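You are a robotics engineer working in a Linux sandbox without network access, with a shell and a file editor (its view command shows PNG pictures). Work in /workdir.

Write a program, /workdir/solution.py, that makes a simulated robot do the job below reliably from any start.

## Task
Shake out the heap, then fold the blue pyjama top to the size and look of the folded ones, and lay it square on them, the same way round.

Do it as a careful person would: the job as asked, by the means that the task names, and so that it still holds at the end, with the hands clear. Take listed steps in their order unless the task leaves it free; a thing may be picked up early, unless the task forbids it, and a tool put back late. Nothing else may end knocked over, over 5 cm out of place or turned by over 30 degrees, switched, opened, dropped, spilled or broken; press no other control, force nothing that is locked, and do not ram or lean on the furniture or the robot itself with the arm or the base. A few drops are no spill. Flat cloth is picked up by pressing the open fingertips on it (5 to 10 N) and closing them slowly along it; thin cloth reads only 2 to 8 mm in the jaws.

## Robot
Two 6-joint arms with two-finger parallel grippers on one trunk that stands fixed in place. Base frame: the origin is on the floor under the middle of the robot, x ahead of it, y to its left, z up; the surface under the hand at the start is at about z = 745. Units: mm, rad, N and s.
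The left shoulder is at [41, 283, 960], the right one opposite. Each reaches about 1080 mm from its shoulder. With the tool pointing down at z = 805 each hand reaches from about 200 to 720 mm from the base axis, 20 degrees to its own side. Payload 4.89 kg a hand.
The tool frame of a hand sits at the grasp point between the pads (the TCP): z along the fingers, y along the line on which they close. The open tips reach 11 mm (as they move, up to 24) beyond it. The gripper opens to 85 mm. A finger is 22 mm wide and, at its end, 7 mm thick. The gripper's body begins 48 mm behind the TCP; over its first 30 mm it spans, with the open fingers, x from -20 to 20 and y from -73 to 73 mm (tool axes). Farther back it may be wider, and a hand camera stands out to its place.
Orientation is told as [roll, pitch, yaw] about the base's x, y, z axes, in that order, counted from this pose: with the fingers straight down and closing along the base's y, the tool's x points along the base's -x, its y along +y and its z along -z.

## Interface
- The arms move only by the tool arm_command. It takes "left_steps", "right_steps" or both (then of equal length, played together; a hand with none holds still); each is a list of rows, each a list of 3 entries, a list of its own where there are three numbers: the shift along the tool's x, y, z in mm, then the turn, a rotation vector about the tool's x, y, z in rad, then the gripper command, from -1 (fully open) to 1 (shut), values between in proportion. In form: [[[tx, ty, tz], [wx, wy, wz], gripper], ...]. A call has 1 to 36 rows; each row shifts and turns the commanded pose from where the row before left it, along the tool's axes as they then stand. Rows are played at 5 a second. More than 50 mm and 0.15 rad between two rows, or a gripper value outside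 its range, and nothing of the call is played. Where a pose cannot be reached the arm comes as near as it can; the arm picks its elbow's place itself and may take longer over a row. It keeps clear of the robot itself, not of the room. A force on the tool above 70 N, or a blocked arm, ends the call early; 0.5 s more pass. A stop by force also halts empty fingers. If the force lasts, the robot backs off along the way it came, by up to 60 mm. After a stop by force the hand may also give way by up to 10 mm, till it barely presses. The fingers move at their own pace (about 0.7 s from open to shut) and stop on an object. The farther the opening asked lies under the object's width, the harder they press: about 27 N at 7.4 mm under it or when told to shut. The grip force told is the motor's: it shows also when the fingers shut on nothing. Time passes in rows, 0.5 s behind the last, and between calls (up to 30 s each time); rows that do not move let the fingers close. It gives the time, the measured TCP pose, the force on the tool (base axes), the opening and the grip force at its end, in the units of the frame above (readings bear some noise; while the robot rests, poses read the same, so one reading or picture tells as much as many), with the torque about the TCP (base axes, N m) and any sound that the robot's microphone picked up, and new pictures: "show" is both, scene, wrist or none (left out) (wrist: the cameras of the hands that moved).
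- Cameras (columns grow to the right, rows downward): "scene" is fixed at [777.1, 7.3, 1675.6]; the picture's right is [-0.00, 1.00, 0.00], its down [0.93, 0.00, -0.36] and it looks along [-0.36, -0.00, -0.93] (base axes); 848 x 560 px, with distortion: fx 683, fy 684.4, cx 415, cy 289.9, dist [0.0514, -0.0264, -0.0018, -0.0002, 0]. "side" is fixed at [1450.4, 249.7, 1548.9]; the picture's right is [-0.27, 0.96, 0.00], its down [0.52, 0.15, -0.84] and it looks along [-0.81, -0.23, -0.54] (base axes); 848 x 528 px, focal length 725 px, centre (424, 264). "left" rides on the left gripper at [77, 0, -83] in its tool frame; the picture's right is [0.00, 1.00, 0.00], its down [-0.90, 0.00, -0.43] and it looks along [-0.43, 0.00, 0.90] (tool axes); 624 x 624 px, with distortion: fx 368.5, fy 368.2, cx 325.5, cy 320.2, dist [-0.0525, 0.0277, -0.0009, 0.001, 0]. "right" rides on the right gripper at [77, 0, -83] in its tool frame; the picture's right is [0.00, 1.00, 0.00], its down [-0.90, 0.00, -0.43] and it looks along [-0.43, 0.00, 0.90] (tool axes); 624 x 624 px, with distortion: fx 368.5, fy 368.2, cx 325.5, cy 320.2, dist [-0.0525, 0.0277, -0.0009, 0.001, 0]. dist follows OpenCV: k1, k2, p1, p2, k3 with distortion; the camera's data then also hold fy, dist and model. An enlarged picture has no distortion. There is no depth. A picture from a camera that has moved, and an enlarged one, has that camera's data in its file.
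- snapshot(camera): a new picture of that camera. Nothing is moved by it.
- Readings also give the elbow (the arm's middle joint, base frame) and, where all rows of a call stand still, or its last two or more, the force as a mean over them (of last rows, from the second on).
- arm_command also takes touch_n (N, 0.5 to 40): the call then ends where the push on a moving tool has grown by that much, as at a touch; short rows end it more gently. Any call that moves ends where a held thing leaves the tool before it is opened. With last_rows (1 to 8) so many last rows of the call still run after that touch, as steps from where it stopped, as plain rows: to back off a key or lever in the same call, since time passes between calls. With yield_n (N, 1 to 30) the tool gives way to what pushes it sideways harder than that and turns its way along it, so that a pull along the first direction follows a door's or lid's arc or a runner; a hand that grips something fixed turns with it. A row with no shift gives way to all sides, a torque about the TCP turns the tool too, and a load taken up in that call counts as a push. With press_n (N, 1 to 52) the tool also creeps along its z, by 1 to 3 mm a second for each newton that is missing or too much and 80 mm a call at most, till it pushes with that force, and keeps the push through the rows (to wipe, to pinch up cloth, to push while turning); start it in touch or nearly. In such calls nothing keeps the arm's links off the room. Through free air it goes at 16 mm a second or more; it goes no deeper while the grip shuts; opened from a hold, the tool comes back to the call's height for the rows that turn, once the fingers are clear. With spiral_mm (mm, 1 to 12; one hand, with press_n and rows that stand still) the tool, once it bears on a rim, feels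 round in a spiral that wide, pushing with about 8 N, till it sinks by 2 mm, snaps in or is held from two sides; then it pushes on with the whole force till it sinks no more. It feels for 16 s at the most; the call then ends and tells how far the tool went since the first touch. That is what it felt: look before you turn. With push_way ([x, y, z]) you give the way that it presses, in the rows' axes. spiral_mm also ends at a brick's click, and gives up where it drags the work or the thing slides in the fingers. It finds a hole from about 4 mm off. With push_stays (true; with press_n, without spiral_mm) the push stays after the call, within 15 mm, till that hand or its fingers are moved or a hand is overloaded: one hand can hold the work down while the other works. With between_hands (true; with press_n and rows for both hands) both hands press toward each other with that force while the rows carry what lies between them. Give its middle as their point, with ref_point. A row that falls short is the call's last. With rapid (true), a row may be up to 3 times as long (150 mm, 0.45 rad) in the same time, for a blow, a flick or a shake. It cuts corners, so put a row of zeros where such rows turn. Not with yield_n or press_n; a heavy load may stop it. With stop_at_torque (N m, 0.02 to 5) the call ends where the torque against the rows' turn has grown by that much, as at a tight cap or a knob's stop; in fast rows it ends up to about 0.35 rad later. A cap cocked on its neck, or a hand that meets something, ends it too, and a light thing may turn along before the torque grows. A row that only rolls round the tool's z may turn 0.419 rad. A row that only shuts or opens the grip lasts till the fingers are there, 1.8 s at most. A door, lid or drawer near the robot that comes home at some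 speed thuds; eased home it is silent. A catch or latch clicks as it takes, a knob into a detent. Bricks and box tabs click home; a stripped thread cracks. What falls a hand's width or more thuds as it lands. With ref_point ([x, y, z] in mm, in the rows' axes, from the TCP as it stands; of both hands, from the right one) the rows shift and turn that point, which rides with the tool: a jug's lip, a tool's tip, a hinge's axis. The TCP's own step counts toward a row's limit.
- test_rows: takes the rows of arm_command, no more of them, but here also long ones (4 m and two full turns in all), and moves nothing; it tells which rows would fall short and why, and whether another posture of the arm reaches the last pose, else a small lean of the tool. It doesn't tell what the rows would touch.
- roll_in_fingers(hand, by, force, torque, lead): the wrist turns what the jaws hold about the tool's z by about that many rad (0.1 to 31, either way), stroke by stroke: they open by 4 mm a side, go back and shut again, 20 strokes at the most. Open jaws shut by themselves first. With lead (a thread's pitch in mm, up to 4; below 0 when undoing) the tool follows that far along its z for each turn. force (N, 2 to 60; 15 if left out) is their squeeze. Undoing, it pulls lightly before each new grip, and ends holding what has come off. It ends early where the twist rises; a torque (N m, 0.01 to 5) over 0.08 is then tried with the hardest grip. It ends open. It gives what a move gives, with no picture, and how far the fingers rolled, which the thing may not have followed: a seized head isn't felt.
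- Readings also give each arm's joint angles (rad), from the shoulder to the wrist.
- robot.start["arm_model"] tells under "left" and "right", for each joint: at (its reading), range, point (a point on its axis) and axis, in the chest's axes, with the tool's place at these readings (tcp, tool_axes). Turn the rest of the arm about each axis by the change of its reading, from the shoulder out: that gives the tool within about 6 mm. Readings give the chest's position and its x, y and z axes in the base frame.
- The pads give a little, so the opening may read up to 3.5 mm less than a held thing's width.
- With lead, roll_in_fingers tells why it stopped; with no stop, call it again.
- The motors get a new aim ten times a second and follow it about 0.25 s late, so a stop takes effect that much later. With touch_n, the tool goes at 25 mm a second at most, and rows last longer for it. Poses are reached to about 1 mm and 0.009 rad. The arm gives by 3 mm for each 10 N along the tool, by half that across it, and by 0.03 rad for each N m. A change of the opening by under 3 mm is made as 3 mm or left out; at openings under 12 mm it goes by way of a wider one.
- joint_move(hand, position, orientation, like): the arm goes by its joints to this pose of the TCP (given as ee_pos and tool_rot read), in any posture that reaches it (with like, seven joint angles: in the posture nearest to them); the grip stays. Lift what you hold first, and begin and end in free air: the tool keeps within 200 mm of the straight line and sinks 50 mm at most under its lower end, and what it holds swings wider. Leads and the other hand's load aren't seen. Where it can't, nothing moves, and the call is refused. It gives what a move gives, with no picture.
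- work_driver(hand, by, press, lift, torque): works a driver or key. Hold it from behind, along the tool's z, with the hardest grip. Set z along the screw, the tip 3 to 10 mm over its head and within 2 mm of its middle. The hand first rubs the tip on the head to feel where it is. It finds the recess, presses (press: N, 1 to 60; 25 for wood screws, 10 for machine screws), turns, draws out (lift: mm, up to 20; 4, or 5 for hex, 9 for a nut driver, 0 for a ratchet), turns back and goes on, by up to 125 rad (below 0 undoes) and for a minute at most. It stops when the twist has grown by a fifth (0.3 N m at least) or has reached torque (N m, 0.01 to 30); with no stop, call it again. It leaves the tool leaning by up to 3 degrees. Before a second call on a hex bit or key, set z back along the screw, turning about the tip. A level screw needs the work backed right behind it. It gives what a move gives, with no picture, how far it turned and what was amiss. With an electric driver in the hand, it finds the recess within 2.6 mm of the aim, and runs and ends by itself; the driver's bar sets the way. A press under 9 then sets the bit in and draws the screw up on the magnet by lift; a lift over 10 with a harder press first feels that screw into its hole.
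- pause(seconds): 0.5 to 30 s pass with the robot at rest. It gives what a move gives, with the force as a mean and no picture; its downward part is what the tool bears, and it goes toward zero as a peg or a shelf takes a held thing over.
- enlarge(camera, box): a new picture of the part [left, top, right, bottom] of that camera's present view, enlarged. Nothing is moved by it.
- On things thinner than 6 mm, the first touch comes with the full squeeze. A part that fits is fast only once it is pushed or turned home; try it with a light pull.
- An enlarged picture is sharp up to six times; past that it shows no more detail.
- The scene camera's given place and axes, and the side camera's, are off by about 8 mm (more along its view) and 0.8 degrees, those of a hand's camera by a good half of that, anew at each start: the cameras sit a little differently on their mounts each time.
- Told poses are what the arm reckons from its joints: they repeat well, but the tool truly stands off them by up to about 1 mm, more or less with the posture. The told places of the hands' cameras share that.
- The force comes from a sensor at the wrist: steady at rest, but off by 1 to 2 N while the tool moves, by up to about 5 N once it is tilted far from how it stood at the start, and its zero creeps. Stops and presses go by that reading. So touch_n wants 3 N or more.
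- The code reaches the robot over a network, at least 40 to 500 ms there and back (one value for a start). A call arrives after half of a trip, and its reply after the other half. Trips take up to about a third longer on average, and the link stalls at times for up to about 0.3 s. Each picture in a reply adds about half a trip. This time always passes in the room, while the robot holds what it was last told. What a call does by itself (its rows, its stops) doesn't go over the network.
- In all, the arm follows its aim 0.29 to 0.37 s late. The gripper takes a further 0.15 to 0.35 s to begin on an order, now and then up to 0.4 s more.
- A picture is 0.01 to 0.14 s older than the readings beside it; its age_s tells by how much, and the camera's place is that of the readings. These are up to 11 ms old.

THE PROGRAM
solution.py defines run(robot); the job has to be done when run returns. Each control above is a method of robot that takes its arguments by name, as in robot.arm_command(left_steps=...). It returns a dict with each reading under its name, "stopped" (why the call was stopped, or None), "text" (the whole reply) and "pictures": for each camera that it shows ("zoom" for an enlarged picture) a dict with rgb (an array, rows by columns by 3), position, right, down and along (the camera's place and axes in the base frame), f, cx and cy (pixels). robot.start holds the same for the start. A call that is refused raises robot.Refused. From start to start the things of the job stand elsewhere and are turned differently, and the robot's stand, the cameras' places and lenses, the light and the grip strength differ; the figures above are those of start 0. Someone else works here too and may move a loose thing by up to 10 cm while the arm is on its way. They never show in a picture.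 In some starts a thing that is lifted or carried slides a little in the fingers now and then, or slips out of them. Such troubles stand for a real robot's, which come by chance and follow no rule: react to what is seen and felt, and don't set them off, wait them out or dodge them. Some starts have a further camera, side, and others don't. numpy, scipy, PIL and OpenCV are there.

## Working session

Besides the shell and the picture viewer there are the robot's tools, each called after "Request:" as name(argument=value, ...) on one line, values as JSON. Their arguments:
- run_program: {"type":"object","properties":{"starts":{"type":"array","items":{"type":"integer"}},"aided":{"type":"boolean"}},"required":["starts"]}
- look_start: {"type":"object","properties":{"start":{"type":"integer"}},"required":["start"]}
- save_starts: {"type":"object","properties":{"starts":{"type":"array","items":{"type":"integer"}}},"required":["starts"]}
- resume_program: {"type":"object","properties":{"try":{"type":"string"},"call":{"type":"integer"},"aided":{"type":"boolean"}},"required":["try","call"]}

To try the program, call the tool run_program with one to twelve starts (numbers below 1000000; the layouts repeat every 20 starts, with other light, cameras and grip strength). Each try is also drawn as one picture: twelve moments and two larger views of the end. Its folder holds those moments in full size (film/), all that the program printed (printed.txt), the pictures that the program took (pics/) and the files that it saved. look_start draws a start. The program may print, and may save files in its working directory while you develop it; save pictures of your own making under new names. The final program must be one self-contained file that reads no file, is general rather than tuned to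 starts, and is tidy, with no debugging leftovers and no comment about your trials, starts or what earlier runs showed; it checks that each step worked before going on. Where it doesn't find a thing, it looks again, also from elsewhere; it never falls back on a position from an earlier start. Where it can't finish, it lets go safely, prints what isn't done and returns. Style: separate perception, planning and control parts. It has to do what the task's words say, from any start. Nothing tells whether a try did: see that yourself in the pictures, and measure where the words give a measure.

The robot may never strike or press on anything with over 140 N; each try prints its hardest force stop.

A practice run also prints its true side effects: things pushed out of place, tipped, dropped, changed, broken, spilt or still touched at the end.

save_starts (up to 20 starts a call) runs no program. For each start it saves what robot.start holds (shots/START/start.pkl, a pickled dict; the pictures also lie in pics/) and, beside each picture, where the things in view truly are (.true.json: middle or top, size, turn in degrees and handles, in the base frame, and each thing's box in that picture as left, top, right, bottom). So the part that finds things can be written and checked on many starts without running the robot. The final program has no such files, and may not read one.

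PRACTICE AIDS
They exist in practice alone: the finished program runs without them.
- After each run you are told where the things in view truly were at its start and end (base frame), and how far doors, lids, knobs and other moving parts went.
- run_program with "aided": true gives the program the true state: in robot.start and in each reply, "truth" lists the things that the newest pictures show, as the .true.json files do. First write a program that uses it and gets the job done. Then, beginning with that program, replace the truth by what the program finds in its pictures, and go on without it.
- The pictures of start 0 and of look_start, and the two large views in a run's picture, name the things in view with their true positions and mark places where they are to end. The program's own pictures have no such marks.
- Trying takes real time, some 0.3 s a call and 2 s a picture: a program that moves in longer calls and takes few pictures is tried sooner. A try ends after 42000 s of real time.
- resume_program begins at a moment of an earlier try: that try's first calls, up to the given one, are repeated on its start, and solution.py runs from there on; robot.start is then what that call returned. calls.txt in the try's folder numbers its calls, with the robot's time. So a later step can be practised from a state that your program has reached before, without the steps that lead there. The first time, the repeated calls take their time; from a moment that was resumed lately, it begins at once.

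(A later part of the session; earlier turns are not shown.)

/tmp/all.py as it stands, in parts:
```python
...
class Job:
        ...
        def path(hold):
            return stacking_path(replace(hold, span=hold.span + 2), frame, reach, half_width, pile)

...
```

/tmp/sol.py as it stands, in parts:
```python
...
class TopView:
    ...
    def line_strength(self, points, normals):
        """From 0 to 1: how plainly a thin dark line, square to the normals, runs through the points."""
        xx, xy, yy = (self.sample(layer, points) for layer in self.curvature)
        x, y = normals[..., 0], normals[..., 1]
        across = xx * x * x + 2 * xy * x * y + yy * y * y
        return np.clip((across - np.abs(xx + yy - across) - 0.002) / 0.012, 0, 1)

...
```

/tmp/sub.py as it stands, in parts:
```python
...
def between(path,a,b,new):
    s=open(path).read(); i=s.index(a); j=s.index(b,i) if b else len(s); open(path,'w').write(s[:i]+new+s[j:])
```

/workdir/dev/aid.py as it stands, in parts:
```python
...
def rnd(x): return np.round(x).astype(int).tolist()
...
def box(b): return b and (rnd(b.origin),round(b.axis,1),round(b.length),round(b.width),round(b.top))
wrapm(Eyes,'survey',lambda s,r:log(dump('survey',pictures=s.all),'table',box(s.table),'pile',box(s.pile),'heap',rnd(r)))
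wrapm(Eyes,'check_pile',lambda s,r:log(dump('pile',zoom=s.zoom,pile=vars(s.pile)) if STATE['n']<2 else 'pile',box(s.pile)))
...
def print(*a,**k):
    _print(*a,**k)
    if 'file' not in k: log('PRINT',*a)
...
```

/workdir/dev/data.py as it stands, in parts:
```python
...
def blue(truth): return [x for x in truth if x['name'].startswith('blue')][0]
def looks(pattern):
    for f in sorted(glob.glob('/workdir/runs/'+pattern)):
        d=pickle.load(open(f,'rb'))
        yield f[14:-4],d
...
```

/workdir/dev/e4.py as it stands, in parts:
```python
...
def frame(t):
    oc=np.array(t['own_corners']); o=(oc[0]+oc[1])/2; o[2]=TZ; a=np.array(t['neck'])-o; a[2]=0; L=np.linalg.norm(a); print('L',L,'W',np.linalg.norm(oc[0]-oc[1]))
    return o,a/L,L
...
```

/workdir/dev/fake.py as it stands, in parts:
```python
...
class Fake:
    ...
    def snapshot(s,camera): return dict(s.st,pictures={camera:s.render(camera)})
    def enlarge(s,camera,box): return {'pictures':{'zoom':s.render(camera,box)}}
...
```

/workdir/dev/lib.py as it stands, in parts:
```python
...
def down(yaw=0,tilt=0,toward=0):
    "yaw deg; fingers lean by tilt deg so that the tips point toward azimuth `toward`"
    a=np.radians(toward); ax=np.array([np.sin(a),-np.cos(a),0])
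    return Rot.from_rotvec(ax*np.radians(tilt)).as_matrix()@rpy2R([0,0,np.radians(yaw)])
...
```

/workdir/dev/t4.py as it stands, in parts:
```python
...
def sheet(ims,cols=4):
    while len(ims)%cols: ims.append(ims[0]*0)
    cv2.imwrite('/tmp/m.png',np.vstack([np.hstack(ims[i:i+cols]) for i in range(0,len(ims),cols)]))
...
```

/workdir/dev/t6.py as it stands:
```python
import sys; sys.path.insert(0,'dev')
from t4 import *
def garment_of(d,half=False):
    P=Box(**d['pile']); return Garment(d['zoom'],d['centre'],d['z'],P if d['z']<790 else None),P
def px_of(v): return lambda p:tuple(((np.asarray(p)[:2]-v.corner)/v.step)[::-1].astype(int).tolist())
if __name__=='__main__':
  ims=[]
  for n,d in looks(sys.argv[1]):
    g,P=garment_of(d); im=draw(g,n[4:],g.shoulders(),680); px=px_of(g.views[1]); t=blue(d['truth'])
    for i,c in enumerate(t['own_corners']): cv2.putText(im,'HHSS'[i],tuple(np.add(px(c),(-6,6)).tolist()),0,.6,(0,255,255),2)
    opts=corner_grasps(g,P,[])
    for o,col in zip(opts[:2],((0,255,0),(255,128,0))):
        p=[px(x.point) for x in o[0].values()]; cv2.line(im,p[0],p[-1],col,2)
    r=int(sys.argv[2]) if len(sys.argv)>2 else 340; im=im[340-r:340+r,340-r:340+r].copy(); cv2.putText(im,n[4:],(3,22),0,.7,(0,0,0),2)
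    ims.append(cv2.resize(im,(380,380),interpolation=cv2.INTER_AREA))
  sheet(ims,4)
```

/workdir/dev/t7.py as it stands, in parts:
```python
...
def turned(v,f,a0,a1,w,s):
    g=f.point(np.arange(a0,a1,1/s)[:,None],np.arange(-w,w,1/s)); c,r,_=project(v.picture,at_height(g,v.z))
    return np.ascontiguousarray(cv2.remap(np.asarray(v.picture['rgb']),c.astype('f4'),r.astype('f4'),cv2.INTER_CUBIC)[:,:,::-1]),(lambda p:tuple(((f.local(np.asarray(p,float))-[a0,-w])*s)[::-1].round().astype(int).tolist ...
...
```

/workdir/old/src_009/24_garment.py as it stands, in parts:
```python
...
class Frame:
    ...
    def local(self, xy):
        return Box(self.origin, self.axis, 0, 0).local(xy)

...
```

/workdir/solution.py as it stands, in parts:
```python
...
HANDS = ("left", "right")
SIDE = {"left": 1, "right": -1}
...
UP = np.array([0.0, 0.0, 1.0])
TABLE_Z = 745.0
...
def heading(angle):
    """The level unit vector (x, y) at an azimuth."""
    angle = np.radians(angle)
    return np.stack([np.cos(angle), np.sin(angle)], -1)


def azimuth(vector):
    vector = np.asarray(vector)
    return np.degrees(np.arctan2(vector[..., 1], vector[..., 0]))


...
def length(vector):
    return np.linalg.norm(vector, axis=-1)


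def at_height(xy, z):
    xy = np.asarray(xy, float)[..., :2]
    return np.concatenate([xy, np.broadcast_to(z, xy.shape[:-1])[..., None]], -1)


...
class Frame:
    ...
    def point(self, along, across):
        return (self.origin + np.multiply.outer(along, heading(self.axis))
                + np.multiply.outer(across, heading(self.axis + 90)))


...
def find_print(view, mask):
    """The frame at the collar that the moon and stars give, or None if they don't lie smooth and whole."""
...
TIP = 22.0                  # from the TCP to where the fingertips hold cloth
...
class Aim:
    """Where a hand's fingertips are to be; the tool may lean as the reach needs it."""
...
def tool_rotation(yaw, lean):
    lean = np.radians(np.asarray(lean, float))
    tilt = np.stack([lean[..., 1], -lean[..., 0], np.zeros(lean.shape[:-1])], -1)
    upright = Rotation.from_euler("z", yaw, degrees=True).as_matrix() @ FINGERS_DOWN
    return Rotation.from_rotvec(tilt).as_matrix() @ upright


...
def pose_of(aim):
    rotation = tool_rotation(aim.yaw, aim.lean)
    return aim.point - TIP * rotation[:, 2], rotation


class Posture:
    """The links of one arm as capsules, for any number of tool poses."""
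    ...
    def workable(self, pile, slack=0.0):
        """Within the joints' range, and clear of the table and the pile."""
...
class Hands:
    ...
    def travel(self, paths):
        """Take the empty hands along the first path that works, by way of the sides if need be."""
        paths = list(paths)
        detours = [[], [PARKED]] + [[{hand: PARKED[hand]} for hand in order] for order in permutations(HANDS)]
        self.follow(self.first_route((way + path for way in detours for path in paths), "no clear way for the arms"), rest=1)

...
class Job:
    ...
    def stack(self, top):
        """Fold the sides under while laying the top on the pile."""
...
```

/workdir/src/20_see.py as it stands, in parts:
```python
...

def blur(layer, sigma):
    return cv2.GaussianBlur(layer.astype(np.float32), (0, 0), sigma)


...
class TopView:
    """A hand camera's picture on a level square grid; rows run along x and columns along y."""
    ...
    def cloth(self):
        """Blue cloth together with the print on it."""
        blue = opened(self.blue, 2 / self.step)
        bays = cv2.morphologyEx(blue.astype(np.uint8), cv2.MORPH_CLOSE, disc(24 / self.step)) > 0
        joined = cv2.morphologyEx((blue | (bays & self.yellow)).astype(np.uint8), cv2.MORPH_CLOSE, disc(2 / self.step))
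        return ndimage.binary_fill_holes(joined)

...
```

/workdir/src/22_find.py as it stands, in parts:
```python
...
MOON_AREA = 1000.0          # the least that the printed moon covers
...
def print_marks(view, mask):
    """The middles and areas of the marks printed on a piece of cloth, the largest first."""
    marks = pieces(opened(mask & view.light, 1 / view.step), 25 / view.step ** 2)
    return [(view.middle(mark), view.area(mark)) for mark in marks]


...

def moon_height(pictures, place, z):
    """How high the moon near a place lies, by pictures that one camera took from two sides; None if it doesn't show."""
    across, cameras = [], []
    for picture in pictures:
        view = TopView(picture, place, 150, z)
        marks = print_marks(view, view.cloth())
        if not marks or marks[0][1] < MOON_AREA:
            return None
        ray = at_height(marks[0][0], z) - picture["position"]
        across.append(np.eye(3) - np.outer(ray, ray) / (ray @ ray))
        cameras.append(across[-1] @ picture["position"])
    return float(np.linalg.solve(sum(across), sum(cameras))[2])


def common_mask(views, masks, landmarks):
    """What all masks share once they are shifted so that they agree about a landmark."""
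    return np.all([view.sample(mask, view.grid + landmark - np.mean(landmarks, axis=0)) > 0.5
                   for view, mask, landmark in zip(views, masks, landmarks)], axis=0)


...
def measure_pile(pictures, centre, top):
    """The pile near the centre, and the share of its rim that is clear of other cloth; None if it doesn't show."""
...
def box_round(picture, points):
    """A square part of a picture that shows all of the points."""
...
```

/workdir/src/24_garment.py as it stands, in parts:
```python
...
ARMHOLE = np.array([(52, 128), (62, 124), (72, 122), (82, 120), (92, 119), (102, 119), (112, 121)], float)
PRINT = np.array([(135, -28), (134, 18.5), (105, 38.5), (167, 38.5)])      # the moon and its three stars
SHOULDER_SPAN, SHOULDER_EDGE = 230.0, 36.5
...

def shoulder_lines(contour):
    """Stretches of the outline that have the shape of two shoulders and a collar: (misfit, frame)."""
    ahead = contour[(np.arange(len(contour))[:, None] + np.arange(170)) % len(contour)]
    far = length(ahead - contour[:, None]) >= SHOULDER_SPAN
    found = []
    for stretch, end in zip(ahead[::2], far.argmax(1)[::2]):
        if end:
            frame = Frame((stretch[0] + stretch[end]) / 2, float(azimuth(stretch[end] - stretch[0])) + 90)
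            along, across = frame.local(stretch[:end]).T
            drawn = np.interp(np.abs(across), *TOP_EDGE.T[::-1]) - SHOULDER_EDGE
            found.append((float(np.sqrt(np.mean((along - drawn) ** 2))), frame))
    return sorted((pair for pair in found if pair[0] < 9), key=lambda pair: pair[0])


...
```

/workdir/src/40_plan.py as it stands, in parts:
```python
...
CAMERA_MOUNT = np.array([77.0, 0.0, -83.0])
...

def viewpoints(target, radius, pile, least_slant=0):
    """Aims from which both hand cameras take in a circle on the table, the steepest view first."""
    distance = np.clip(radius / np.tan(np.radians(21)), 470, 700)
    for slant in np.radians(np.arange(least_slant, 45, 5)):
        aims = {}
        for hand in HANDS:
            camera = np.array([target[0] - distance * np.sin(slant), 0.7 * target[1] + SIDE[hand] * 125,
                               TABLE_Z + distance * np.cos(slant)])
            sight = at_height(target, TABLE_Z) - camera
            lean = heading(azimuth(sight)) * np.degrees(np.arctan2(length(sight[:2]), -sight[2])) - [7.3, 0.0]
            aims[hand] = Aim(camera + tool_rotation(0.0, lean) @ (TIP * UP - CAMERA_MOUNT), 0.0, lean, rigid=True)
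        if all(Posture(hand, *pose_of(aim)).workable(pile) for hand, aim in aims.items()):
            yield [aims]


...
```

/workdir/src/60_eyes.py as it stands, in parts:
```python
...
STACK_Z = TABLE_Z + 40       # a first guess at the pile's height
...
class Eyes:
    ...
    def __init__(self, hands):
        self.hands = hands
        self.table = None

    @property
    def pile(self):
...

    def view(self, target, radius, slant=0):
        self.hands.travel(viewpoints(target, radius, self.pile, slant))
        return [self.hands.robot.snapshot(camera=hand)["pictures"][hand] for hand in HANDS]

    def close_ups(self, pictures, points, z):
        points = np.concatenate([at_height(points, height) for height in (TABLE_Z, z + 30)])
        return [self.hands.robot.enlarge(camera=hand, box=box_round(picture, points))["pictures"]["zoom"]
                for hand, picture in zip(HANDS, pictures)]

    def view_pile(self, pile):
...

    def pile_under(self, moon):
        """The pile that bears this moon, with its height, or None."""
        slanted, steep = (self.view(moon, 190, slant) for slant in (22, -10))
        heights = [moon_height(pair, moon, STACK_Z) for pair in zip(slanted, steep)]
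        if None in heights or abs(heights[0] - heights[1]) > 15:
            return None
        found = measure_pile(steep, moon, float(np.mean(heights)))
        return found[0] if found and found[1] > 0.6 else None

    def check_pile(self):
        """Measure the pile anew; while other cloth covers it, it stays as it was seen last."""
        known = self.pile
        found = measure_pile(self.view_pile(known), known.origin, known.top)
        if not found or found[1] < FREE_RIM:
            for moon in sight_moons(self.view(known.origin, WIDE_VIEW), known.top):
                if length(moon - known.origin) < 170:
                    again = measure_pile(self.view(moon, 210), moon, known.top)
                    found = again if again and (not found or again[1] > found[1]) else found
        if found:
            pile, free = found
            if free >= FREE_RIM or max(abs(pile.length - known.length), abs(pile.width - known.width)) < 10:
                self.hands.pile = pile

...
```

View /tmp/m.png

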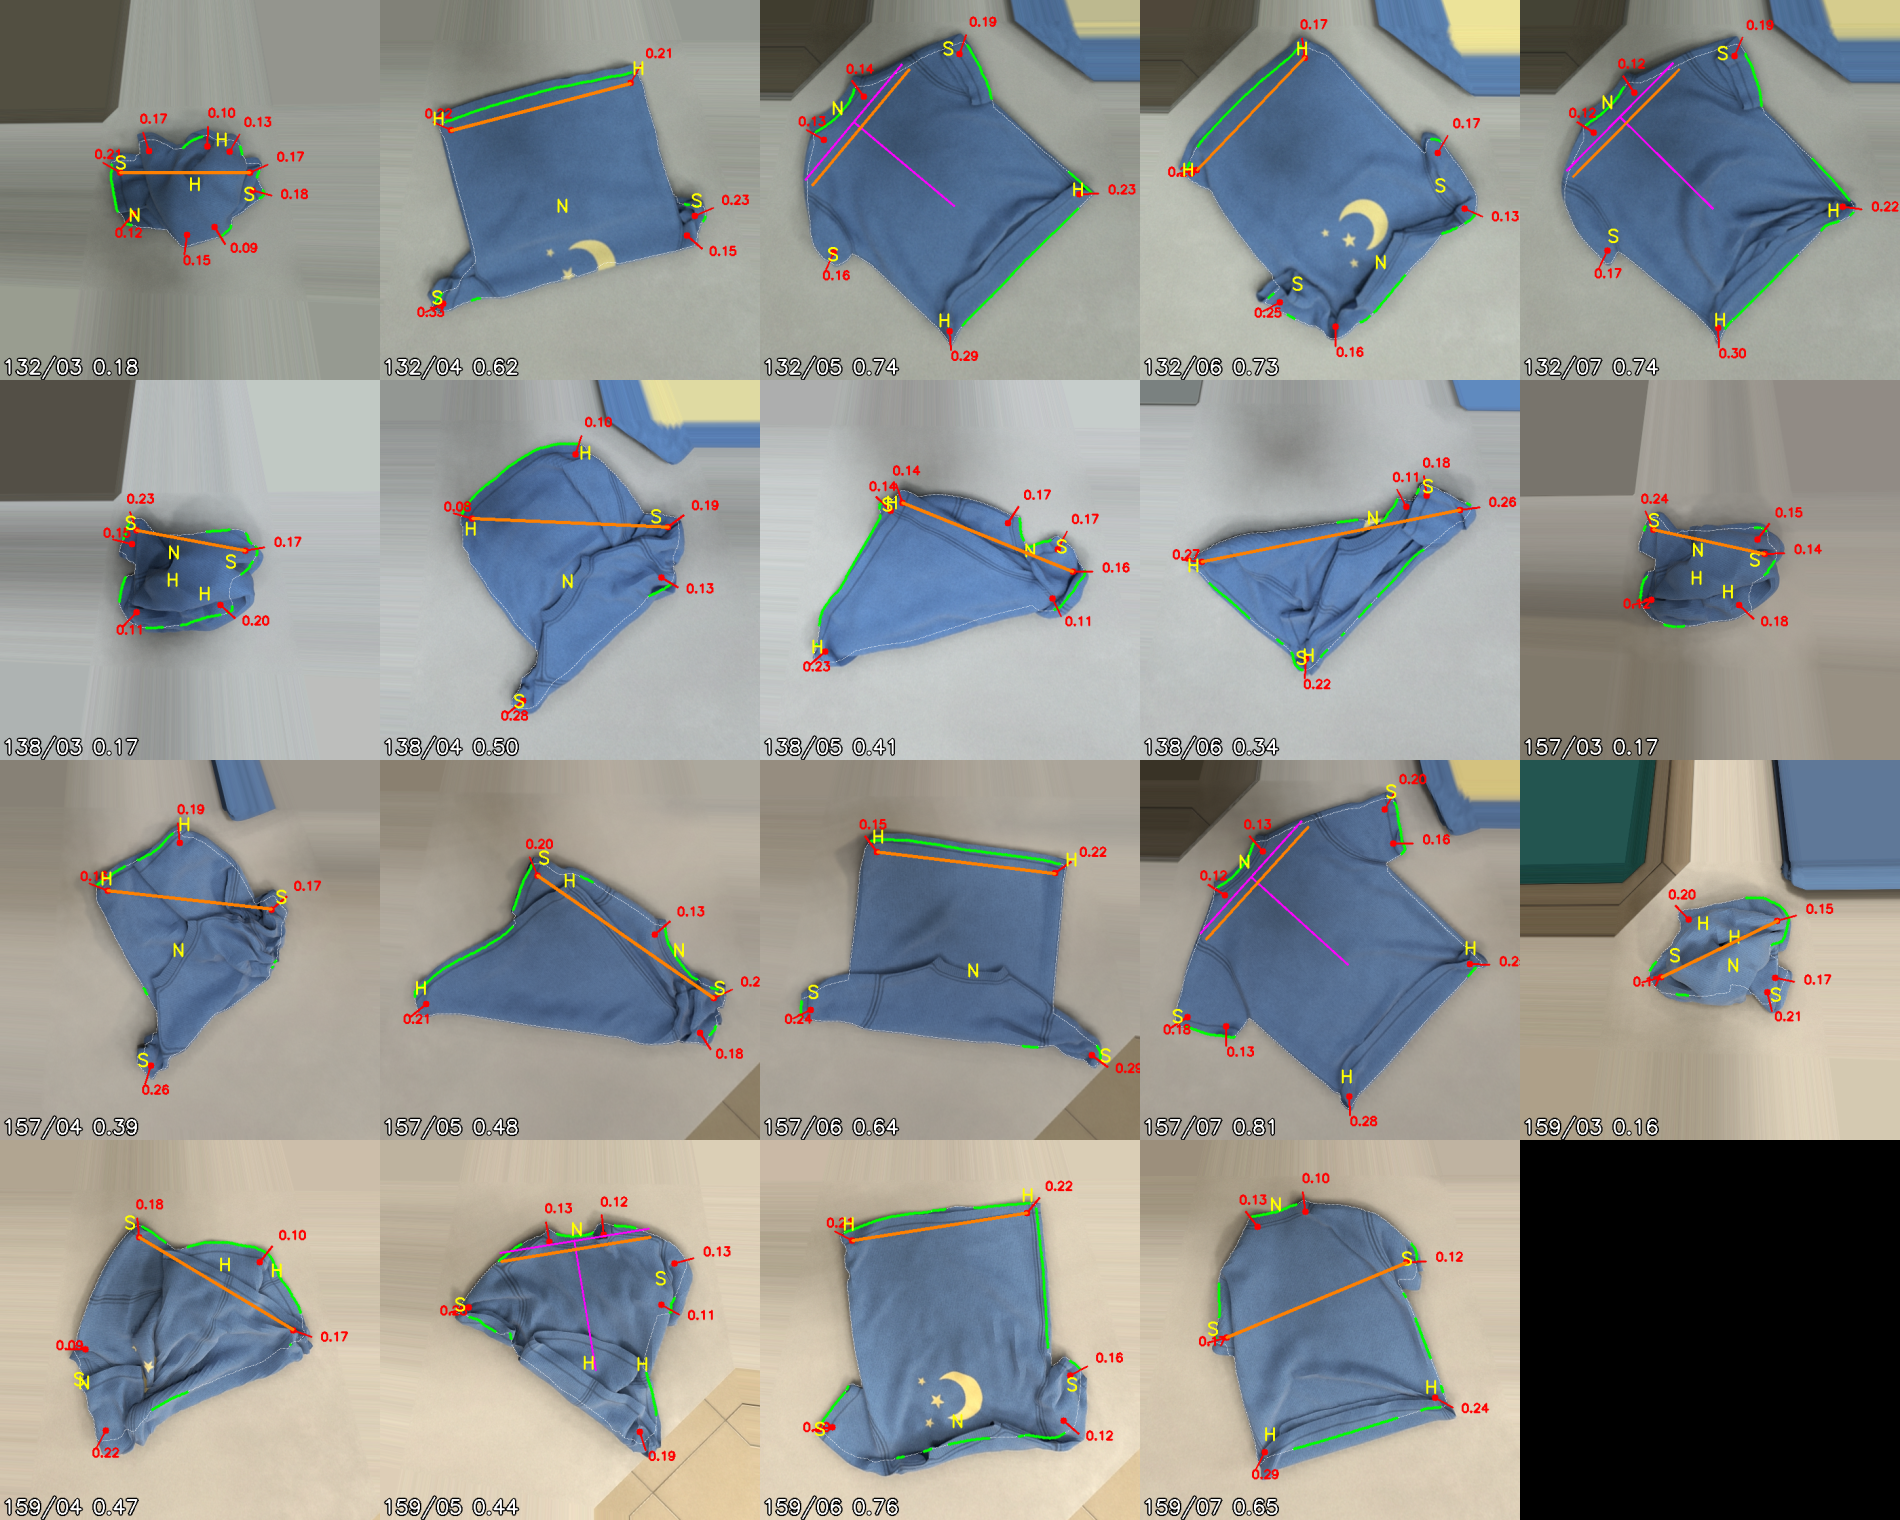

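```bash
cd /workdir; cat dev/fake.py; cat dev/t4.py | head -40; cat dev/sub.py; cat dev/mk.sh; python3 - <<'E'
import pickle,numpy as np
d=pickle.load(open('runs/012_start120/02_pile.pkl','rb')); s=pickle.load(open('runs/012_start120/01_survey.pkl','rb'))
for p in d['zoom']+s['pictures'][-2:]: print({k:(np.round(v,3) if k not in('model',) and v is not None and not isinstance(v,str) else v) for k,v in p.items() if k!='rgb'},p['rgb'].shape)
E
```

```text
"kinematic stand-in for the robot that draws flat textures: catches program and planning errors"
import sys,os,pickle,json,time,glob,cv2,numpy as np
sys.path.insert(0,'/workdir/dev'); from data import *
S=load_src(); globals().update({k:S[k] for k in 'TopView Frame Box heading azimuth pieces at_height length wrap Posture Rotation FINGERS_DOWN HANDS find_print find_shoulders grown'.split()})
def cut(pic,c,z,frame_of,r=330):
    v=TopView(pic,c,r,z); m=min(pieces(S['opened'](v.cloth(),3),6000),key=lambda p:length(v.middle(p)-c)); f=frame_of(v,m)
    g=f.point(np.arange(-450,450.)[:,None],np.arange(-450,450.)); rgb=v.redraw(np.asarray(pic['rgb'],'f4')); w=np.median(rgb[v.seen&~grown(m,20)&grown(m,40)],0)
    return np.dstack([v.sample(rgb[...,i]/w[i]*200,g) for i in range(3)]+[v.sample(m,g)]).astype('f4')
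def textures():
    if os.path.exists('/tmp/tex.pkl'): return pickle.load(open('/tmp/tex.pkl','rb'))
    T={}; L=lambda n:pickle.load(open('/workdir/runs/009_start%s.pkl'%n,'rb'))
    d=L('10/a_sleeves'); t=blue(d['truth']); oc=np.array(t['own_corners'])[:,:2]; c=np.array(t['centre'][:2])
    T['sleeves']=cut(d['zoom']['right'],c,751,lambda v,m:Frame(oc[:2].mean(0),azimuth(oc[0]-oc[1])-90))
    d=L('2/b_hem'); T['flat']=cut(d['zoom']['right'],np.array(blue(d['truth'])['centre'][:2]),751,lambda v,m:find_shoulders(v,m).frame)
    x=T['flat'][:,::-1].copy(); y=grown(x[...,0]>x[...,2]-5,3)&~grown(x[...,3]<.5,8); x[y,:3]=np.median(x[x[...,3]>.9],0)[:3]; T['back']=x
    d=L('10/d_half'); T['half']=cut(d['zoom']['right'],np.array(blue(d['truth'])['centre'][:2]),759,find_print)
    d=L('10/h_end'); T['packet']=cut(d['zoom']['right'],np.array(blue(d['truth'])['centre'][:2]),800,find_print)
    s=pickle.load(open('/workdir/runs/003_start10/s1.pkl','rb')); s['truth']=json.load(open('/workdir/shots/10/pics/000_scene.true.json'))['things']; x=max([t for t in s['truth'] if 'yaw' in t],key=lambda t:t['centre'][2]); c=np.array(x['centre'][:2])
    T['pile']=cut(s['pictures']['right'],c,786,lambda v,m:Frame(c,x['yaw']-90),170); c=np.array(blue(s['truth'])['centre'][:2])
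    T['heap']=cut(s['pictures']['right'],c,770,lambda v,m:Frame(c,0.),150)
    pickle.dump(T,open('/tmp/tex.pkl','wb')); return T
TEX=textures()
class Fake:
    class Refused(Exception): pass
    def __init__(s,k):
        s.start=pickle.load(open(f'/workdir/shots/{k%20}/start.pkl','rb')); tr=json.load(open(f'/workdir/shots/{k%20}/pics/000_scene.true.json'))['things']
        x=max([t for t in tr if 'yaw' in t],key=lambda t:t['centre'][2]); s.pile=Box(np.array(x['centre'][:2]),x['yaw']-90,229,189,786.)
        s.cloth=('heap',Frame(np.array(blue(tr)['centre'][:2]),0.),770); s.st=dict(s.start); s.n=0; s.track=[]; s.good=1 if k//20%2==0 else -1; s.cpu=0; s.k=k
    def arm_command(s,left_steps=None,right_steps=None,rapid=False,**k):
        s.st=dict(s.st); s.n+=1; was=s.st['left_grip_width']; P={}; s.st['stopped']=None
        if left_steps and right_steps: assert len(left_steps)==len(right_steps)
        for h,rows in(('left',left_steps),('right',right_steps)):
            if not rows: continue
            assert 1<=len(rows)<=36; json.dumps(rows)
            p=np.array(s.st[h+'_ee_pos']); R=Rotation.from_euler('xyz',s.st[h+'_tool_rot']).as_matrix()@FINGERS_DOWN; P[h]=[]
            if k.get('touch_n')==3 and left_steps and right_steps:
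                span=length(np.array(s.sp)); rows=rows[:max(1,int(((380 if s.cloth[0]=='heap' else 285)-span)/10))]
            for t,w,gr in rows:
                f=3 if rapid else 1
                assert np.linalg.norm(t)<=50*f and np.linalg.norm(w)<=.15*f and -1<=gr<=1,(t,w,gr)
                p=p+R@t; R=R@Rotation.from_rotvec(w).as_matrix(); P[h].append(p+22*R[:,2])
                if Posture(h,p,R).stretch>814: print('   !! reach',h,p.round())
                if s.pile.distance(P[h][-1])<0 and P[h][-1][2]<786:
                    if 'touch_n' in k: break
                    print('   !! pile hit',h,p.round())
            if 'press_n' in k: p[2]=772 if s.pile.distance(p)>0 else 815
            s.st[h+'_ee_pos']=p.round(1).tolist(); s.st[h+'_tool_rot']=Rotation.from_matrix(R@FINGERS_DOWN).as_euler('xyz').tolist()
            s.st[h+'_grip_width']=max(3.,(1-gr)*42.5); s.st[h+'_finger_force']=30; s.st[h+'_ft_force']=[0,0,7. if 'press_n' in k else 0]
        s.sp=np.array(s.st['left_ee_pos'])-s.st['right_ee_pos']
        if len(P)==2 and was<4: s.track+=list(zip(P['left'],P['right']))
        if was<4 and s.st['left_grip_width']>20 and len(s.track)>12:
            L,R=s.track[-1]; c=((L+R)/2)[:2]; bar=azimuth(L-R); kind=s.cloth[0]
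            def side(z): m=[((a+b)/2)[:2] for a,b in s.track if a[2]>z][-1]; return 1 if (m-c)@heading(bar+90)>0 else -1
            back=bar+90*side(745+(150 if kind!='half' else 170))
            if kind in('heap','packet'): s.cloth=('sleeves',Frame(c+290*heading(back),back+180),751)
            elif kind=='sleeves': s.cloth=('flat' if (abs(wrap(bar-(back+180)-90))<90)==(s.good>0) else 'back',Frame(c+348*heading(back),back+180),751)
            elif kind in('flat','back'):
                if (abs(wrap(bar-back-90))<90)!=(s.good>0): print('   !! face down',)
                s.cloth=('half',Frame(c-55*heading(back),back),759)
            else: s.cloth=('packet',Frame(c-148*heading(back+90)+84*heading(back),back+90),800)
            s.track=[]; print('   ',s.cloth[0],s.cloth[1].origin.round(),round(wrap(s.cloth[1].axis)),'bar',round(bar),end=';')
        s.st['time_s']=round(s.st['time_s']+.2*len(left_steps or right_steps)+.75,1)
        return s.st
    def render(s,h,box=None):
        t0=time.process_time()
        p=np.array(s.st[h+'_ee_pos']); R=Rotation.from_euler('xyz',s.st[h+'_tool_rot']).as_matrix()@FINGERS_DOWN
        c=dict(position=(p+R@[77,0,-83]).tolist(),right=R[:,1].tolist(),down=(R@[-.903,0,-.43]).tolist(),along=(R@[-.43,0,.903]).tolist(),f=368.,cx=325.,cy=320.)
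        if box: z=624/(box[2]-box[0]); assert min(box)>=0 and max(box)<=624 and all(type(b) is int for b in box); c.update(f=368*z,cx=(325-box[0])*z,cy=(320-box[1])*z)
        v,u=np.indices((624,624)); d=np.array(c['along'])+((u-c['cx'])/c['f'])[...,None]*c['right']+((v-c['cy'])/c['f'])[...,None]*c['down']
        hit=lambda z:(np.array(c['position'])+d*((z-c['position'][2])/np.minimum(d[...,2:],-1e-3)))[...,:2]
        q=hit(745); im=np.where((Box(np.array([1000.,-130]),45.,800,1150).distance(q)<0)[...,None],200.,np.array([120.,100,80]))
        for name,f,z in sorted([s.cloth,('pile',s.pile,786)],key=lambda x:x[2]):
            l=(f.local(hit(z))/(1.065 if name=='pile' else [.965,1] if name=='half' and s.good<0 else .96 if name=='packet' else 1)+450).astype('f4'); t=cv2.remap(TEX[name],l[...,1],l[...,0],cv2.INTER_LINEAR); im=im*(1-t[...,3:])+t[...,:3]*t[...,3:]
        s.cpu+=time.process_time()-t0
        return dict(c,rgb=im.clip(0,255).astype('u1'))
    def snapshot(s,camera): return dict(s.st,pictures={camera:s.render(camera)})
    def enlarge(s,camera,box): return {'pictures':{'zoom':s.render(camera,box)}}
if __name__=='__main__':
    cv2.setNumThreads(1)
    for k in map(int,sys.argv[2:]):
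        os.makedirs(f'/tmp/f_start{k}',exist_ok=True); os.chdir(f'/tmp/f_start{k}'); os.system('rm -f log.txt *.pkl'); t=time.process_time()
        g={'__name__':'__main__'}; exec(compile(open(sys.argv[1]).read(),sys.argv[1],'exec'),g)
        r=Fake(k); g['run'](r); print('== end',k,r.st['time_s'],r.n,'cpu',round(time.process_time()-t-r.cpu,1),flush=True)
import sys,cv2,numpy as np,json,time
sys.path.insert(0,'dev'); from data import *
globals().update(load_src())
def pile_for(n):
    k=int(n.split('start')[1].split('/')[0])%20
    tr=json.load(open(f'/workdir/shots/{k}/pics/000_scene.true.json'))['things']; x=max([t for t in tr if 'yaw' in t],key=lambda t:t['centre'][2])
    return Box(np.array(x['centre'][:2]),x['yaw']-90,229,189,786.)
def draw(g,title,sh=None,size=470):
    v=g.views[1]; im=np.ascontiguousarray(v.redraw(np.asarray(v.picture['rgb']))[:,:,::-1]); px=lambda p:tuple(((np.asarray(p)[:2]-v.corner)/v.step)[::-1].astype(int).tolist())
    for p,s in zip(g.contour,g.stitched): cv2.circle(im,px(p),2 if s else 0,(0,255,0) if s else (255,255,255),-1)
    for c in g.corners: cv2.circle(im,px(c.point),5,(0,0,255),-1); cv2.line(im,px(c.point),px(c.point+30*heading(c.outward)),(0,0,255),2); cv2.putText(im,'%.2f'%c.sharpness,px(c.point+45*heading(c.outward)),0,.6,(0,0,255),2)
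    if sh:
        cv2.line(im,px(sh.frame.point(0,-115)),px(sh.frame.point(0,115)),(255,0,255),2); cv2.line(im,px(sh.frame.origin),px(sh.frame.point(200,0)),(255,0,255),2); title+=' up%d %.1f'%(sh.face_up,sh.misfit)
    cv2.putText(im,title,(3,22),0,.8,(0,0,0),4); cv2.putText(im,title,(3,22),0,.8,(0,255,255),2); return cv2.resize(im,(size,size),interpolation=cv2.INTER_AREA)
def sheet(ims,cols=4):
    while len(ims)%cols: ims.append(ims[0]*0)
    cv2.imwrite('/tmp/m.png',np.vstack([np.hstack(ims[i:i+cols]) for i in range(0,len(ims),cols)]))
if __name__=='__main__':
  ims=[]
  for pat in sys.argv[1:]:
    for n,d in looks(pat):
        t=blue(d['truth']); pics=d.get('zoom') or d['pictures']; t0=time.time()
        g=Garment([pics[h] for h in HANDS],np.array(t['centre'][:2]),pile_for(n)); t1=time.time(); sh=g.shoulders(); t2=time.time()
        per=[find_shoulders(v,m) for v,m in zip(g.views,g.masks)]
        print(n,round(g.openness,2),t['lies_open'],[p and round(p.misfit,1) for p in per],sh and sh.frame.local(np.array(t['neck'])).round(),round(t1-t0,2),round(t2-t1,2))
        ims.append(draw(g,n[4:],sh,376))
  sheet(ims,5)
def sub(path,*pairs):
    s=open(path).read()
    for a,b in pairs:
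        assert s.count(a)==1,(path,a,s.count(a)); s=s.replace(a,b)
    open(path,'w').write(s)
def between(path,a,b,new):
    s=open(path).read(); i=s.index(a); j=s.index(b,i) if b else len(s); open(path,'w').write(s[:i]+new+s[j:])
#!/bin/bash
cd /workdir; cat src/*.py dev/aid.py "$1" > solution.py
{'position': array([ 520.7,  146.2, 1239.7]), 'right': array([-0.02 ,  0.973, -0.23 ]), 'down': array([0.949, 0.091, 0.303]), 'along': array([ 0.315, -0.212, -0.925]), 'f': np.float64(535.2), 'cx': np.float64(309.2), 'cy': np.float64(475.9), 'age_s': np.float64(0.04)} (624, 624, 3)
{'position': array([ 524.1, -103.1, 1240.1]), 'right': array([0.014, 0.965, 0.262]), 'down': array([ 0.951, -0.094,  0.296]), 'along': array([ 0.31 ,  0.245, -0.919]), 'f': np.float64(543.0), 'cx': np.float64(327.1), 'cy': np.float64(482.8), 'age_s': np.float64(0.048)} (624, 624, 3)
{'position': array([ 648.6,  149. , 1231.7]), 'right': array([-0.03 ,  0.975, -0.22 ]), 'down': array([0.988, 0.062, 0.138]), 'along': array([ 0.149, -0.214, -0.966]), 'f': np.float64(368.5), 'cx': np.float64(325.5), 'cy': np.float64(320.2), 'fy': np.float64(368.2), 'dist': array([-0.052,  0.028, -0.001,  0.001,  0.   ]), 'model': 'radial', 'age_s': np.float64(0.055)} (624, 624, 3)
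{'position': array([ 649.9,  -99.8, 1231.6]), 'right': array([0.04 , 0.965, 0.26 ]), 'down': array([ 0.987, -0.078,  0.138]), 'along': array([ 0.153,  0.251, -0.956]), 'f': np.float64(368.5), 'cx': np.float64(325.5), 'cy': np.float64(320.2), 'fy': np.float64(368.2), 'dist': array([-0.052,  0.028, -0.001,  0.001,  0.   ]), 'model': 'radial', 'age_s': np.float64(0.039)} (624, 624, 3)
```

```bash
cd /workdir; cp -r src old/src_012; cat > /tmp/e.py <<'E'
import sys; sys.path.insert(0,'dev'); from sub import *
between('src/22_find.py','def moon_height','def common_mask','''def triangulate_moon(views, place, z):
    """The moon near a place, and how far each hand's camera sits off its told place; None if they can't be told.

    Each view is a pair of pictures, the left hand's and the right hand's, and one has to be turned against the others.
    """
    rows, values = [0.1 * np.eye(7)[3:]], [np.zeros(4)]
    for pictures in views:
        for own, picture in zip(np.eye(2), pictures):
            view = TopView(picture, place, 150, z)
            marks = print_marks(view, view.cloth())
            if not marks or marks[0][1] < MOON_AREA:
                return None
            ray = at_height(marks[0][0], z) - picture["position"]
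            across = np.eye(3) - np.outer(ray, ray) / (ray @ ray)
            rows.append(across @ np.c_[np.eye(3), -np.kron(own, np.c_[picture["right"], picture["down"]])])
            values.append(across @ picture["position"])
    solution, misfit = np.linalg.lstsq(np.concatenate(rows), np.concatenate(values), rcond=None)[:2]
    return (solution[:3], solution[3:].reshape(2, 2)) if misfit[0] < 60 else None


''')
sub('src/20_see.py',('def blur(layer, sigma):','''def shifted(picture, offset):
    """The picture with its camera's place moved along the picture's right and down."""
    return {**picture, "position": picture["position"] + offset @ np.array([picture["right"], picture["down"]])}


def blur(layer, sigma):'''))
between('src/40_plan.py','def viewpoints','''

# ----''','''def viewpoints(target, radius, pile, least_slant=0, turns=(0,)):
    """Aims from which both hand cameras take in a circle on the table, the steepest view first."""
    distance = np.clip(radius / np.tan(np.radians(21)), 470, 700)
    for turn, slant in product(turns, np.radians(np.arange(least_slant, 45, 5))):
        aims = {}
        for hand in HANDS:
            camera = np.array([target[0] - distance * np.sin(slant), 0.7 * target[1] + SIDE[hand] * 125,
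                               TABLE_Z + distance * np.cos(slant)])
            sight, yaw = at_height(target, TABLE_Z) - camera, SIDE[hand] * turn
            lean = heading(azimuth(sight)) * np.degrees(np.arctan2(length(sight[:2]), -sight[2])) - 7.3 * heading(yaw)
            aims[hand] = Aim(camera + tool_rotation(yaw, lean) @ (TIP * UP - CAMERA_MOUNT), yaw, lean, rigid=True)
        if all(Posture(hand, *pose_of(aim)).workable(pile) for hand, aim in aims.items()):
            yield [aims]
''')
sub('src/60_eyes.py',('''        self.table = None
''','''        self.table = None
        self.offsets = np.zeros((2, 2))     # of the two cameras from their told places
'''),
('''    def view(self, target, radius, slant=0):
        self.hands.travel(viewpoints(target, radius, self.pile, slant))
        return [self.hands.robot.snapshot(camera=hand)["pictures"][hand] for hand in HANDS]
''','''    def view(self, target, radius, slant=0, turns=(0,)):
        self.hands.travel(viewpoints(target, radius, self.pile, slant, turns))
        pictures = [self.hands.robot.snapshot(camera=hand)["pictures"][hand] for hand in HANDS]
        return list(map(shifted, pictures, self.offsets))
'''),
('''        return [self.hands.robot.enlarge(camera=hand, box=box_round(picture, points))["pictures"]["zoom"]
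                for hand, picture in zip(HANDS, pictures)]
''','''        pictures = [self.hands.robot.enlarge(camera=hand, box=box_round(picture, points))["pictures"]["zoom"]
                    for hand, picture in zip(HANDS, pictures)]
        return list(map(shifted, pictures, self.offsets))
'''))
between('src/60_eyes.py','    def pile_under','    def check_pile','''    def pile_under(self, moon):
        """The pile that bears this moon, with its height, or None. The moon also tells the cameras' offsets."""
        views = [self.view(moon, 190, 22), self.view(moon, 190, 0, (90, 60, 0)), self.view(moon, 190, -10)]
        fix = triangulate_moon(views, moon, STACK_Z)
        if fix is None:
            return None
        place, offsets = fix
        self.offsets = self.offsets + offsets
        found = measure_pile(list(map(shifted, views[-1], offsets)), place[:2], float(place[2]))
        return found[0] if found and found[1] > 0.6 else None

''')
sub('dev/fake.py',("        return dict(c,rgb=im.clip","        c['position']=(np.array(c['position'])-np.array([4,-6] if h=='left' else [-3,-5])@np.array([c['right'],c['down']])).tolist()\n        return dict(c,rgb=im.clip"))
sub('dev/aid.py',("'heap',rnd(r)))","'heap',rnd(r),'offsets',s.offsets.round(1).tolist()))"))
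E
python3 /tmp/e.py; bash dev/mk.sh dev/none.py; timeout 500 python3 dev/fake.py solution.py 2 36; grep survey /tmp/f_start{2,36}/log.txt
cat > /tmp/n.py <<'E'
import sys; sys.path.insert(0,'dev')
from t7 import *
ims=[]
for n,d in list(looks('012_start120/05_look.pkl'))+list(looks('012_start155/05_look.pkl'))+list(looks('012_start120/06_half.pkl'))+list(looks('012_start122/*stack.pkl'))+list(looks('012_start155/*stack.pkl'))+list(looks('012_start144/*stack.pkl')):
    g,P=garment_of(d); v=g.views[1]; f=find_print(v,g.masks[1]); im,px=turned(v,f,-40,110,100,3)
    for a in range(-40,110,20): cv2.line(im,px(f.point(a,-100)),px(f.point(a,-92)),(0,255,255),1)
    t=np.radians(np.linspace(-60,60,13))
    for p in f.point(8+58*np.cos(t),58*np.sin(t)): cv2.circle(im,px(p),2,(0,0,255),-1)
    ims.append(im)
sheet(ims,3)
E
python3 /tmp/n.py
```

```text
/tmp/f_start36/log.txt:01_survey table ([977, -111], np.float64(45.0), 792, 1086, 745) pile ([618, -56], np.float64(37.7), 212, 182, 786) heap [782, -255]Traceback (most recent call last):
  File "/workdir/dev/fake.py", line 83, in <module>
    g={'__name__':'__main__'}; exec(compile(open(sys.argv[1]).read(),sys.argv[1],'exec'),g)
                                            ~~~~^^^^^^^^^^^^^
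FileNotFoundError: [Errno 2] No such file or directory: 'solution.py'
grep: /tmp/f_start2/log.txt: No such file or directory
```

```bash
cd /workdir; timeout 500 python3 dev/fake.py /workdir/solution.py 2 36; grep survey /tmp/f_start{2,36}/log.txt
```

```text
    sleeves [769.  36.] -5 bar 85;    flat [ 716. -210.] 15 bar 105;    half [ 748. -285.] 55 bar 145;    packet [493. -73.] 55 bar 55;The top lies folded on the pile.
== end 2 125.1 50 cpu 6.9
    sleeves [757. 323.] -45 bar 45;    back [726. 334.] -45 bar 45;   !! reach right [881. -10. 895.]
    half [843. 130.] 115 bar 25;Looking again, as the folded length is off by 23 mm
    packet [886. 327.] -150 bar 30;Looking again, as the fold isn't straight
    sleeves [777. 283.] -45 bar 45;    back [726. 334.] -45 bar 45;   !! reach right [881. -10. 895.]
    half [828. 132.] 120 bar 30;Looking again, as the folded length is off by 23 mm
    packet [886. 327.] -150 bar 30;Looking again, as the fold isn't straight
    sleeves [778. 282.] -45 bar 45;    back [726. 334.] -45 bar 45;   !! reach right [881. -10. 895.]
    half [828. 132.] 120 bar 30;Looking again, as the folded length is off by 23 mm
    packet [886. 327.] -150 bar 30;Looking again, as the fold isn't straight
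    sleeves [777. 283.] -45 bar 45;    back [726. 334.] -45 bar 45;   !! reach right [881. -10. 895.]
    half [828. 132.] 120 bar 30;Looking again, as the folded length is off by 23 mm
    packet [886. 327.] -150 bar 30;Looking again, as the fold isn't straight
    sleeves [778. 282.] -45 bar 45;    back [726. 334.] -45 bar 45;   !! reach right [881. -10. 895.]
Not done: the top is neither folded nor laid on the pile.
== end 36 550.4 221 cpu 33.2
/tmp/f_start2/log.txt:01_survey table ([979, -109], np.float64(45.0), 798, 1086, 745) pile ([556, 17], np.float64(55.3), 213, 182, 786) heap [752, -220] offsets [[3.9, -6.0], [-3.0, -5.0]]
/tmp/f_start36/log.txt:01_survey table ([979, -109], np.float64(45.0), 798, 1086, 745) pile ([618, -56], np.float64(37.6), 212, 182, 786) heap [788, -257] offsets [[4.0, -5.9], [-3.0, -4.9]]
```

View /tmp/m.png

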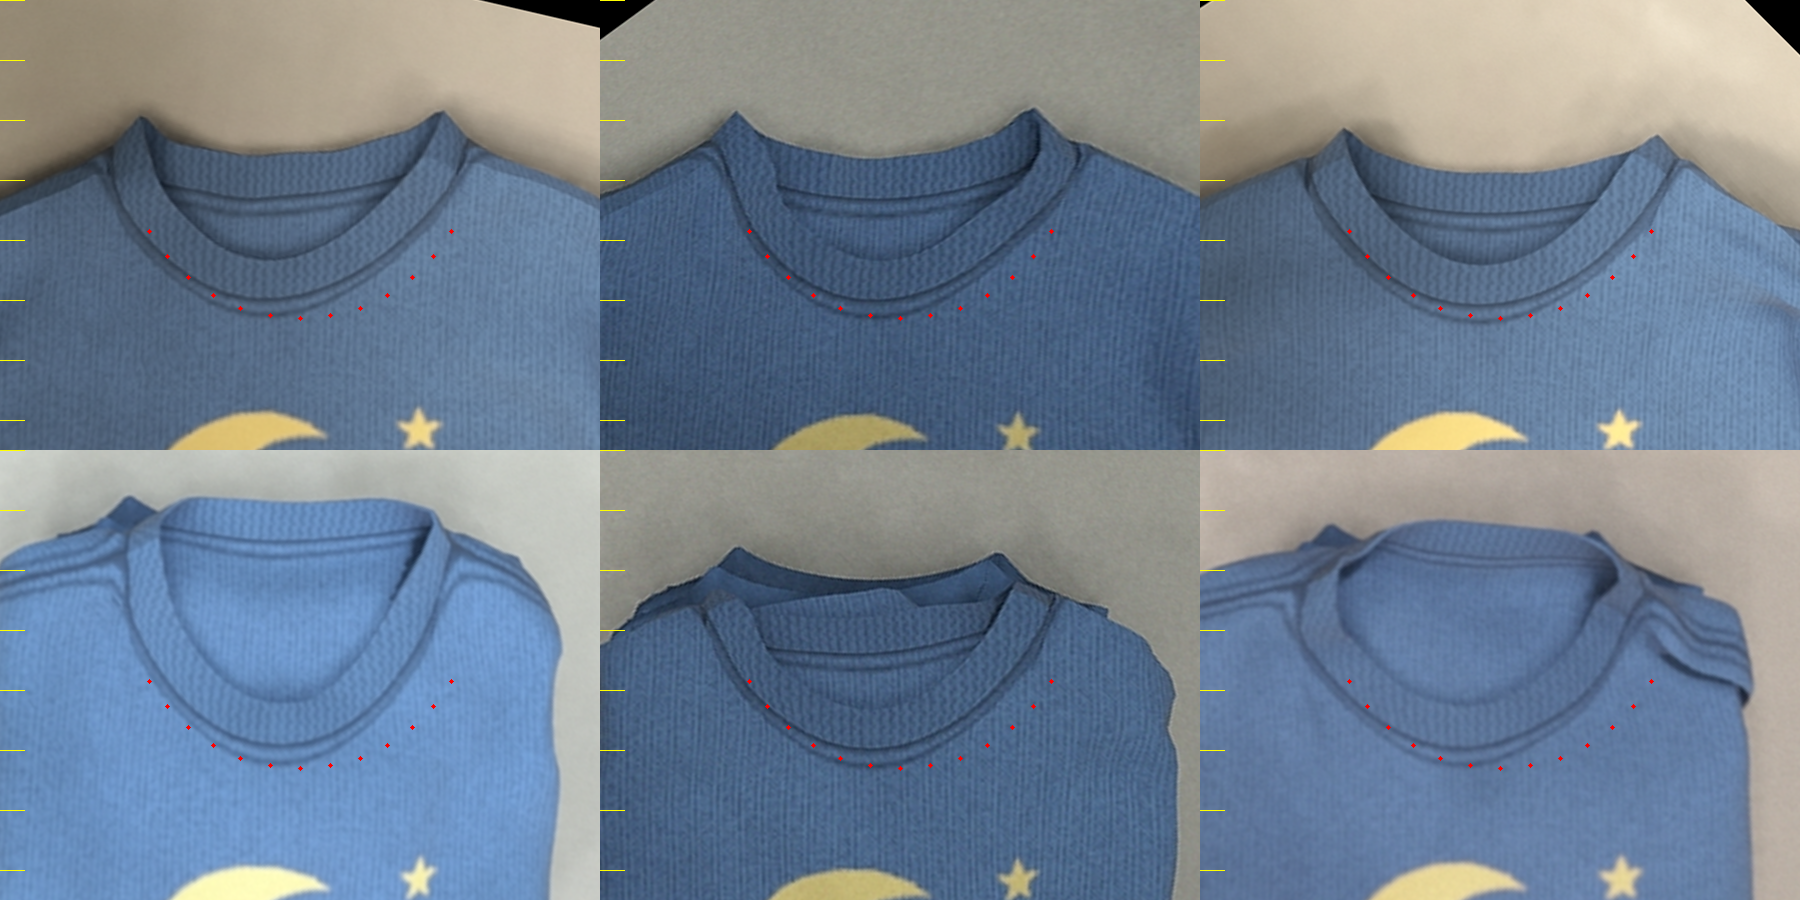

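```bash
cd /workdir; cat > /tmp/e.py <<'E'
import sys; sys.path.insert(0,'dev'); from sub import *
sub('src/24_garment.py',('PRINT = np.array([(135, -28), (134, 18.5), (105, 38.5), (167, 38.5)])      # the moon and its three stars',
'''NECKLINE = np.array([(62 - across ** 2 / 80, across) for across in range(-30, 31, 5)])
PRINT = np.array([(135, -23.5), (134, 23), (105, 43), (167, 43)])      # the moon and its three stars'''),
('def shoulder_lines(contour):','''def neckline_strength(view, frame):
    """From 0 to 1: how plainly the seam round the front of the collar shows where the frame has it."""
    shifts = np.array(list(product(np.arange(-10.0, 11.0), np.arange(-8.0, 9.0, 2))))[:, None]
    normals = heading(frame.axis + np.degrees(np.arctan(NECKLINE[:, 1] / 40)))
    return float(view.line_strength(frame.point(*np.moveaxis(NECKLINE + shifts, -1, 0)), normals).mean(1).max())


def shoulder_lines(contour):'''))
E
python3 /tmp/e.py; cat > /tmp/n.py <<'E'
import sys; sys.path.insert(0,'dev')
from t7 import *
for pat in ('012_*/*half.pkl','012_*/*stack.pkl','011_*/*half.pkl','011_*/*stack.pkl'):
  for n,d in looks(pat):
    g,P=garment_of(d); fs=list(map(find_print,g.views,g.masks)); t=blue(d['truth'])
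    print(n,[f and round(neckline_strength(v,f),2) for v,f in zip(g.views,fs)],[f and f.local(np.array(t['neck'])).round().tolist() for f in fs][1],t['neck'][2])
E
python3 /tmp/n.py
```

```text
012_start120/06_half [0.97, 0.9] [19.0, 4.0] 747.0
012_start122/06_half [0.77, 0.77] [46.0, 5.0] 766.0
012_start134/06_half [0.73, 0.77] [27.0, 12.0] 764.0
012_start136/06_half [0.06, 0.23] [110.0, 14.0] 760.0
012_start141/06_half [0.39, 0.22] [75.0, -2.0] 764.0
012_start144/06_half [0.77, None] None 764.0
012_start153/06_half [0.03, 0.16] [110.0, 6.0] 760.0
012_start155/06_half [0.82, 0.69] [19.0, -4.0] 747.0
012_start157/08_half [0.77, 0.74] [37.0, -1.0] 766.0
012_start120/07_stack [0.71, 0.98] [12.0, 3.0] 788.0
012_start122/07_stack [0.76, 1.0] [-20.0, -2.0] 798.0
012_start134/07_stack [0.99, 0.98] [-18.0, -6.0] 799.0
012_start136/07_stack [0.42, 0.3] [80.0, 9.0] 830.0
012_start141/07_stack [0.69, 0.46] [73.0, 7.0] 820.0
012_start144/07_stack [0.93, 1.0] [-15.0, -9.0] 809.0
012_start155/07_stack [0.95, 0.98] [10.0, -7.0] 795.0
012_start157/09_stack [1.0, 1.0] [-10.0, -5.0] 788.0
011_start101/08_half [0.78, 0.92] [-24.0, 1.0] 761.0
011_start101/10_half [0.56, 0.52] [-32.0, -7.0] 753.0
011_start103/07_half [0.99, 1.0] [14.0, -6.0] 749.0
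011_start103/09_half [0.99, 1.0] [14.0, -6.0] 749.0
011_start106/07_half [0.5, 0.62] [35.0, 9.0] 756.0
011_start107/08_half [0.86, 0.86] [30.0, 5.0] 747.0
011_start110/07_half [0.74, 0.74] [46.0, 13.0] 763.0
011_start106/08_stack [0.92, 0.99] [-5.0, 1.0] 786.0
011_start107/09_stack [0.81, 0.89] [24.0, -3.0] 788.0
011_start110/08_stack [0.89, 0.83] [-16.0, -11.0] 789.0
```

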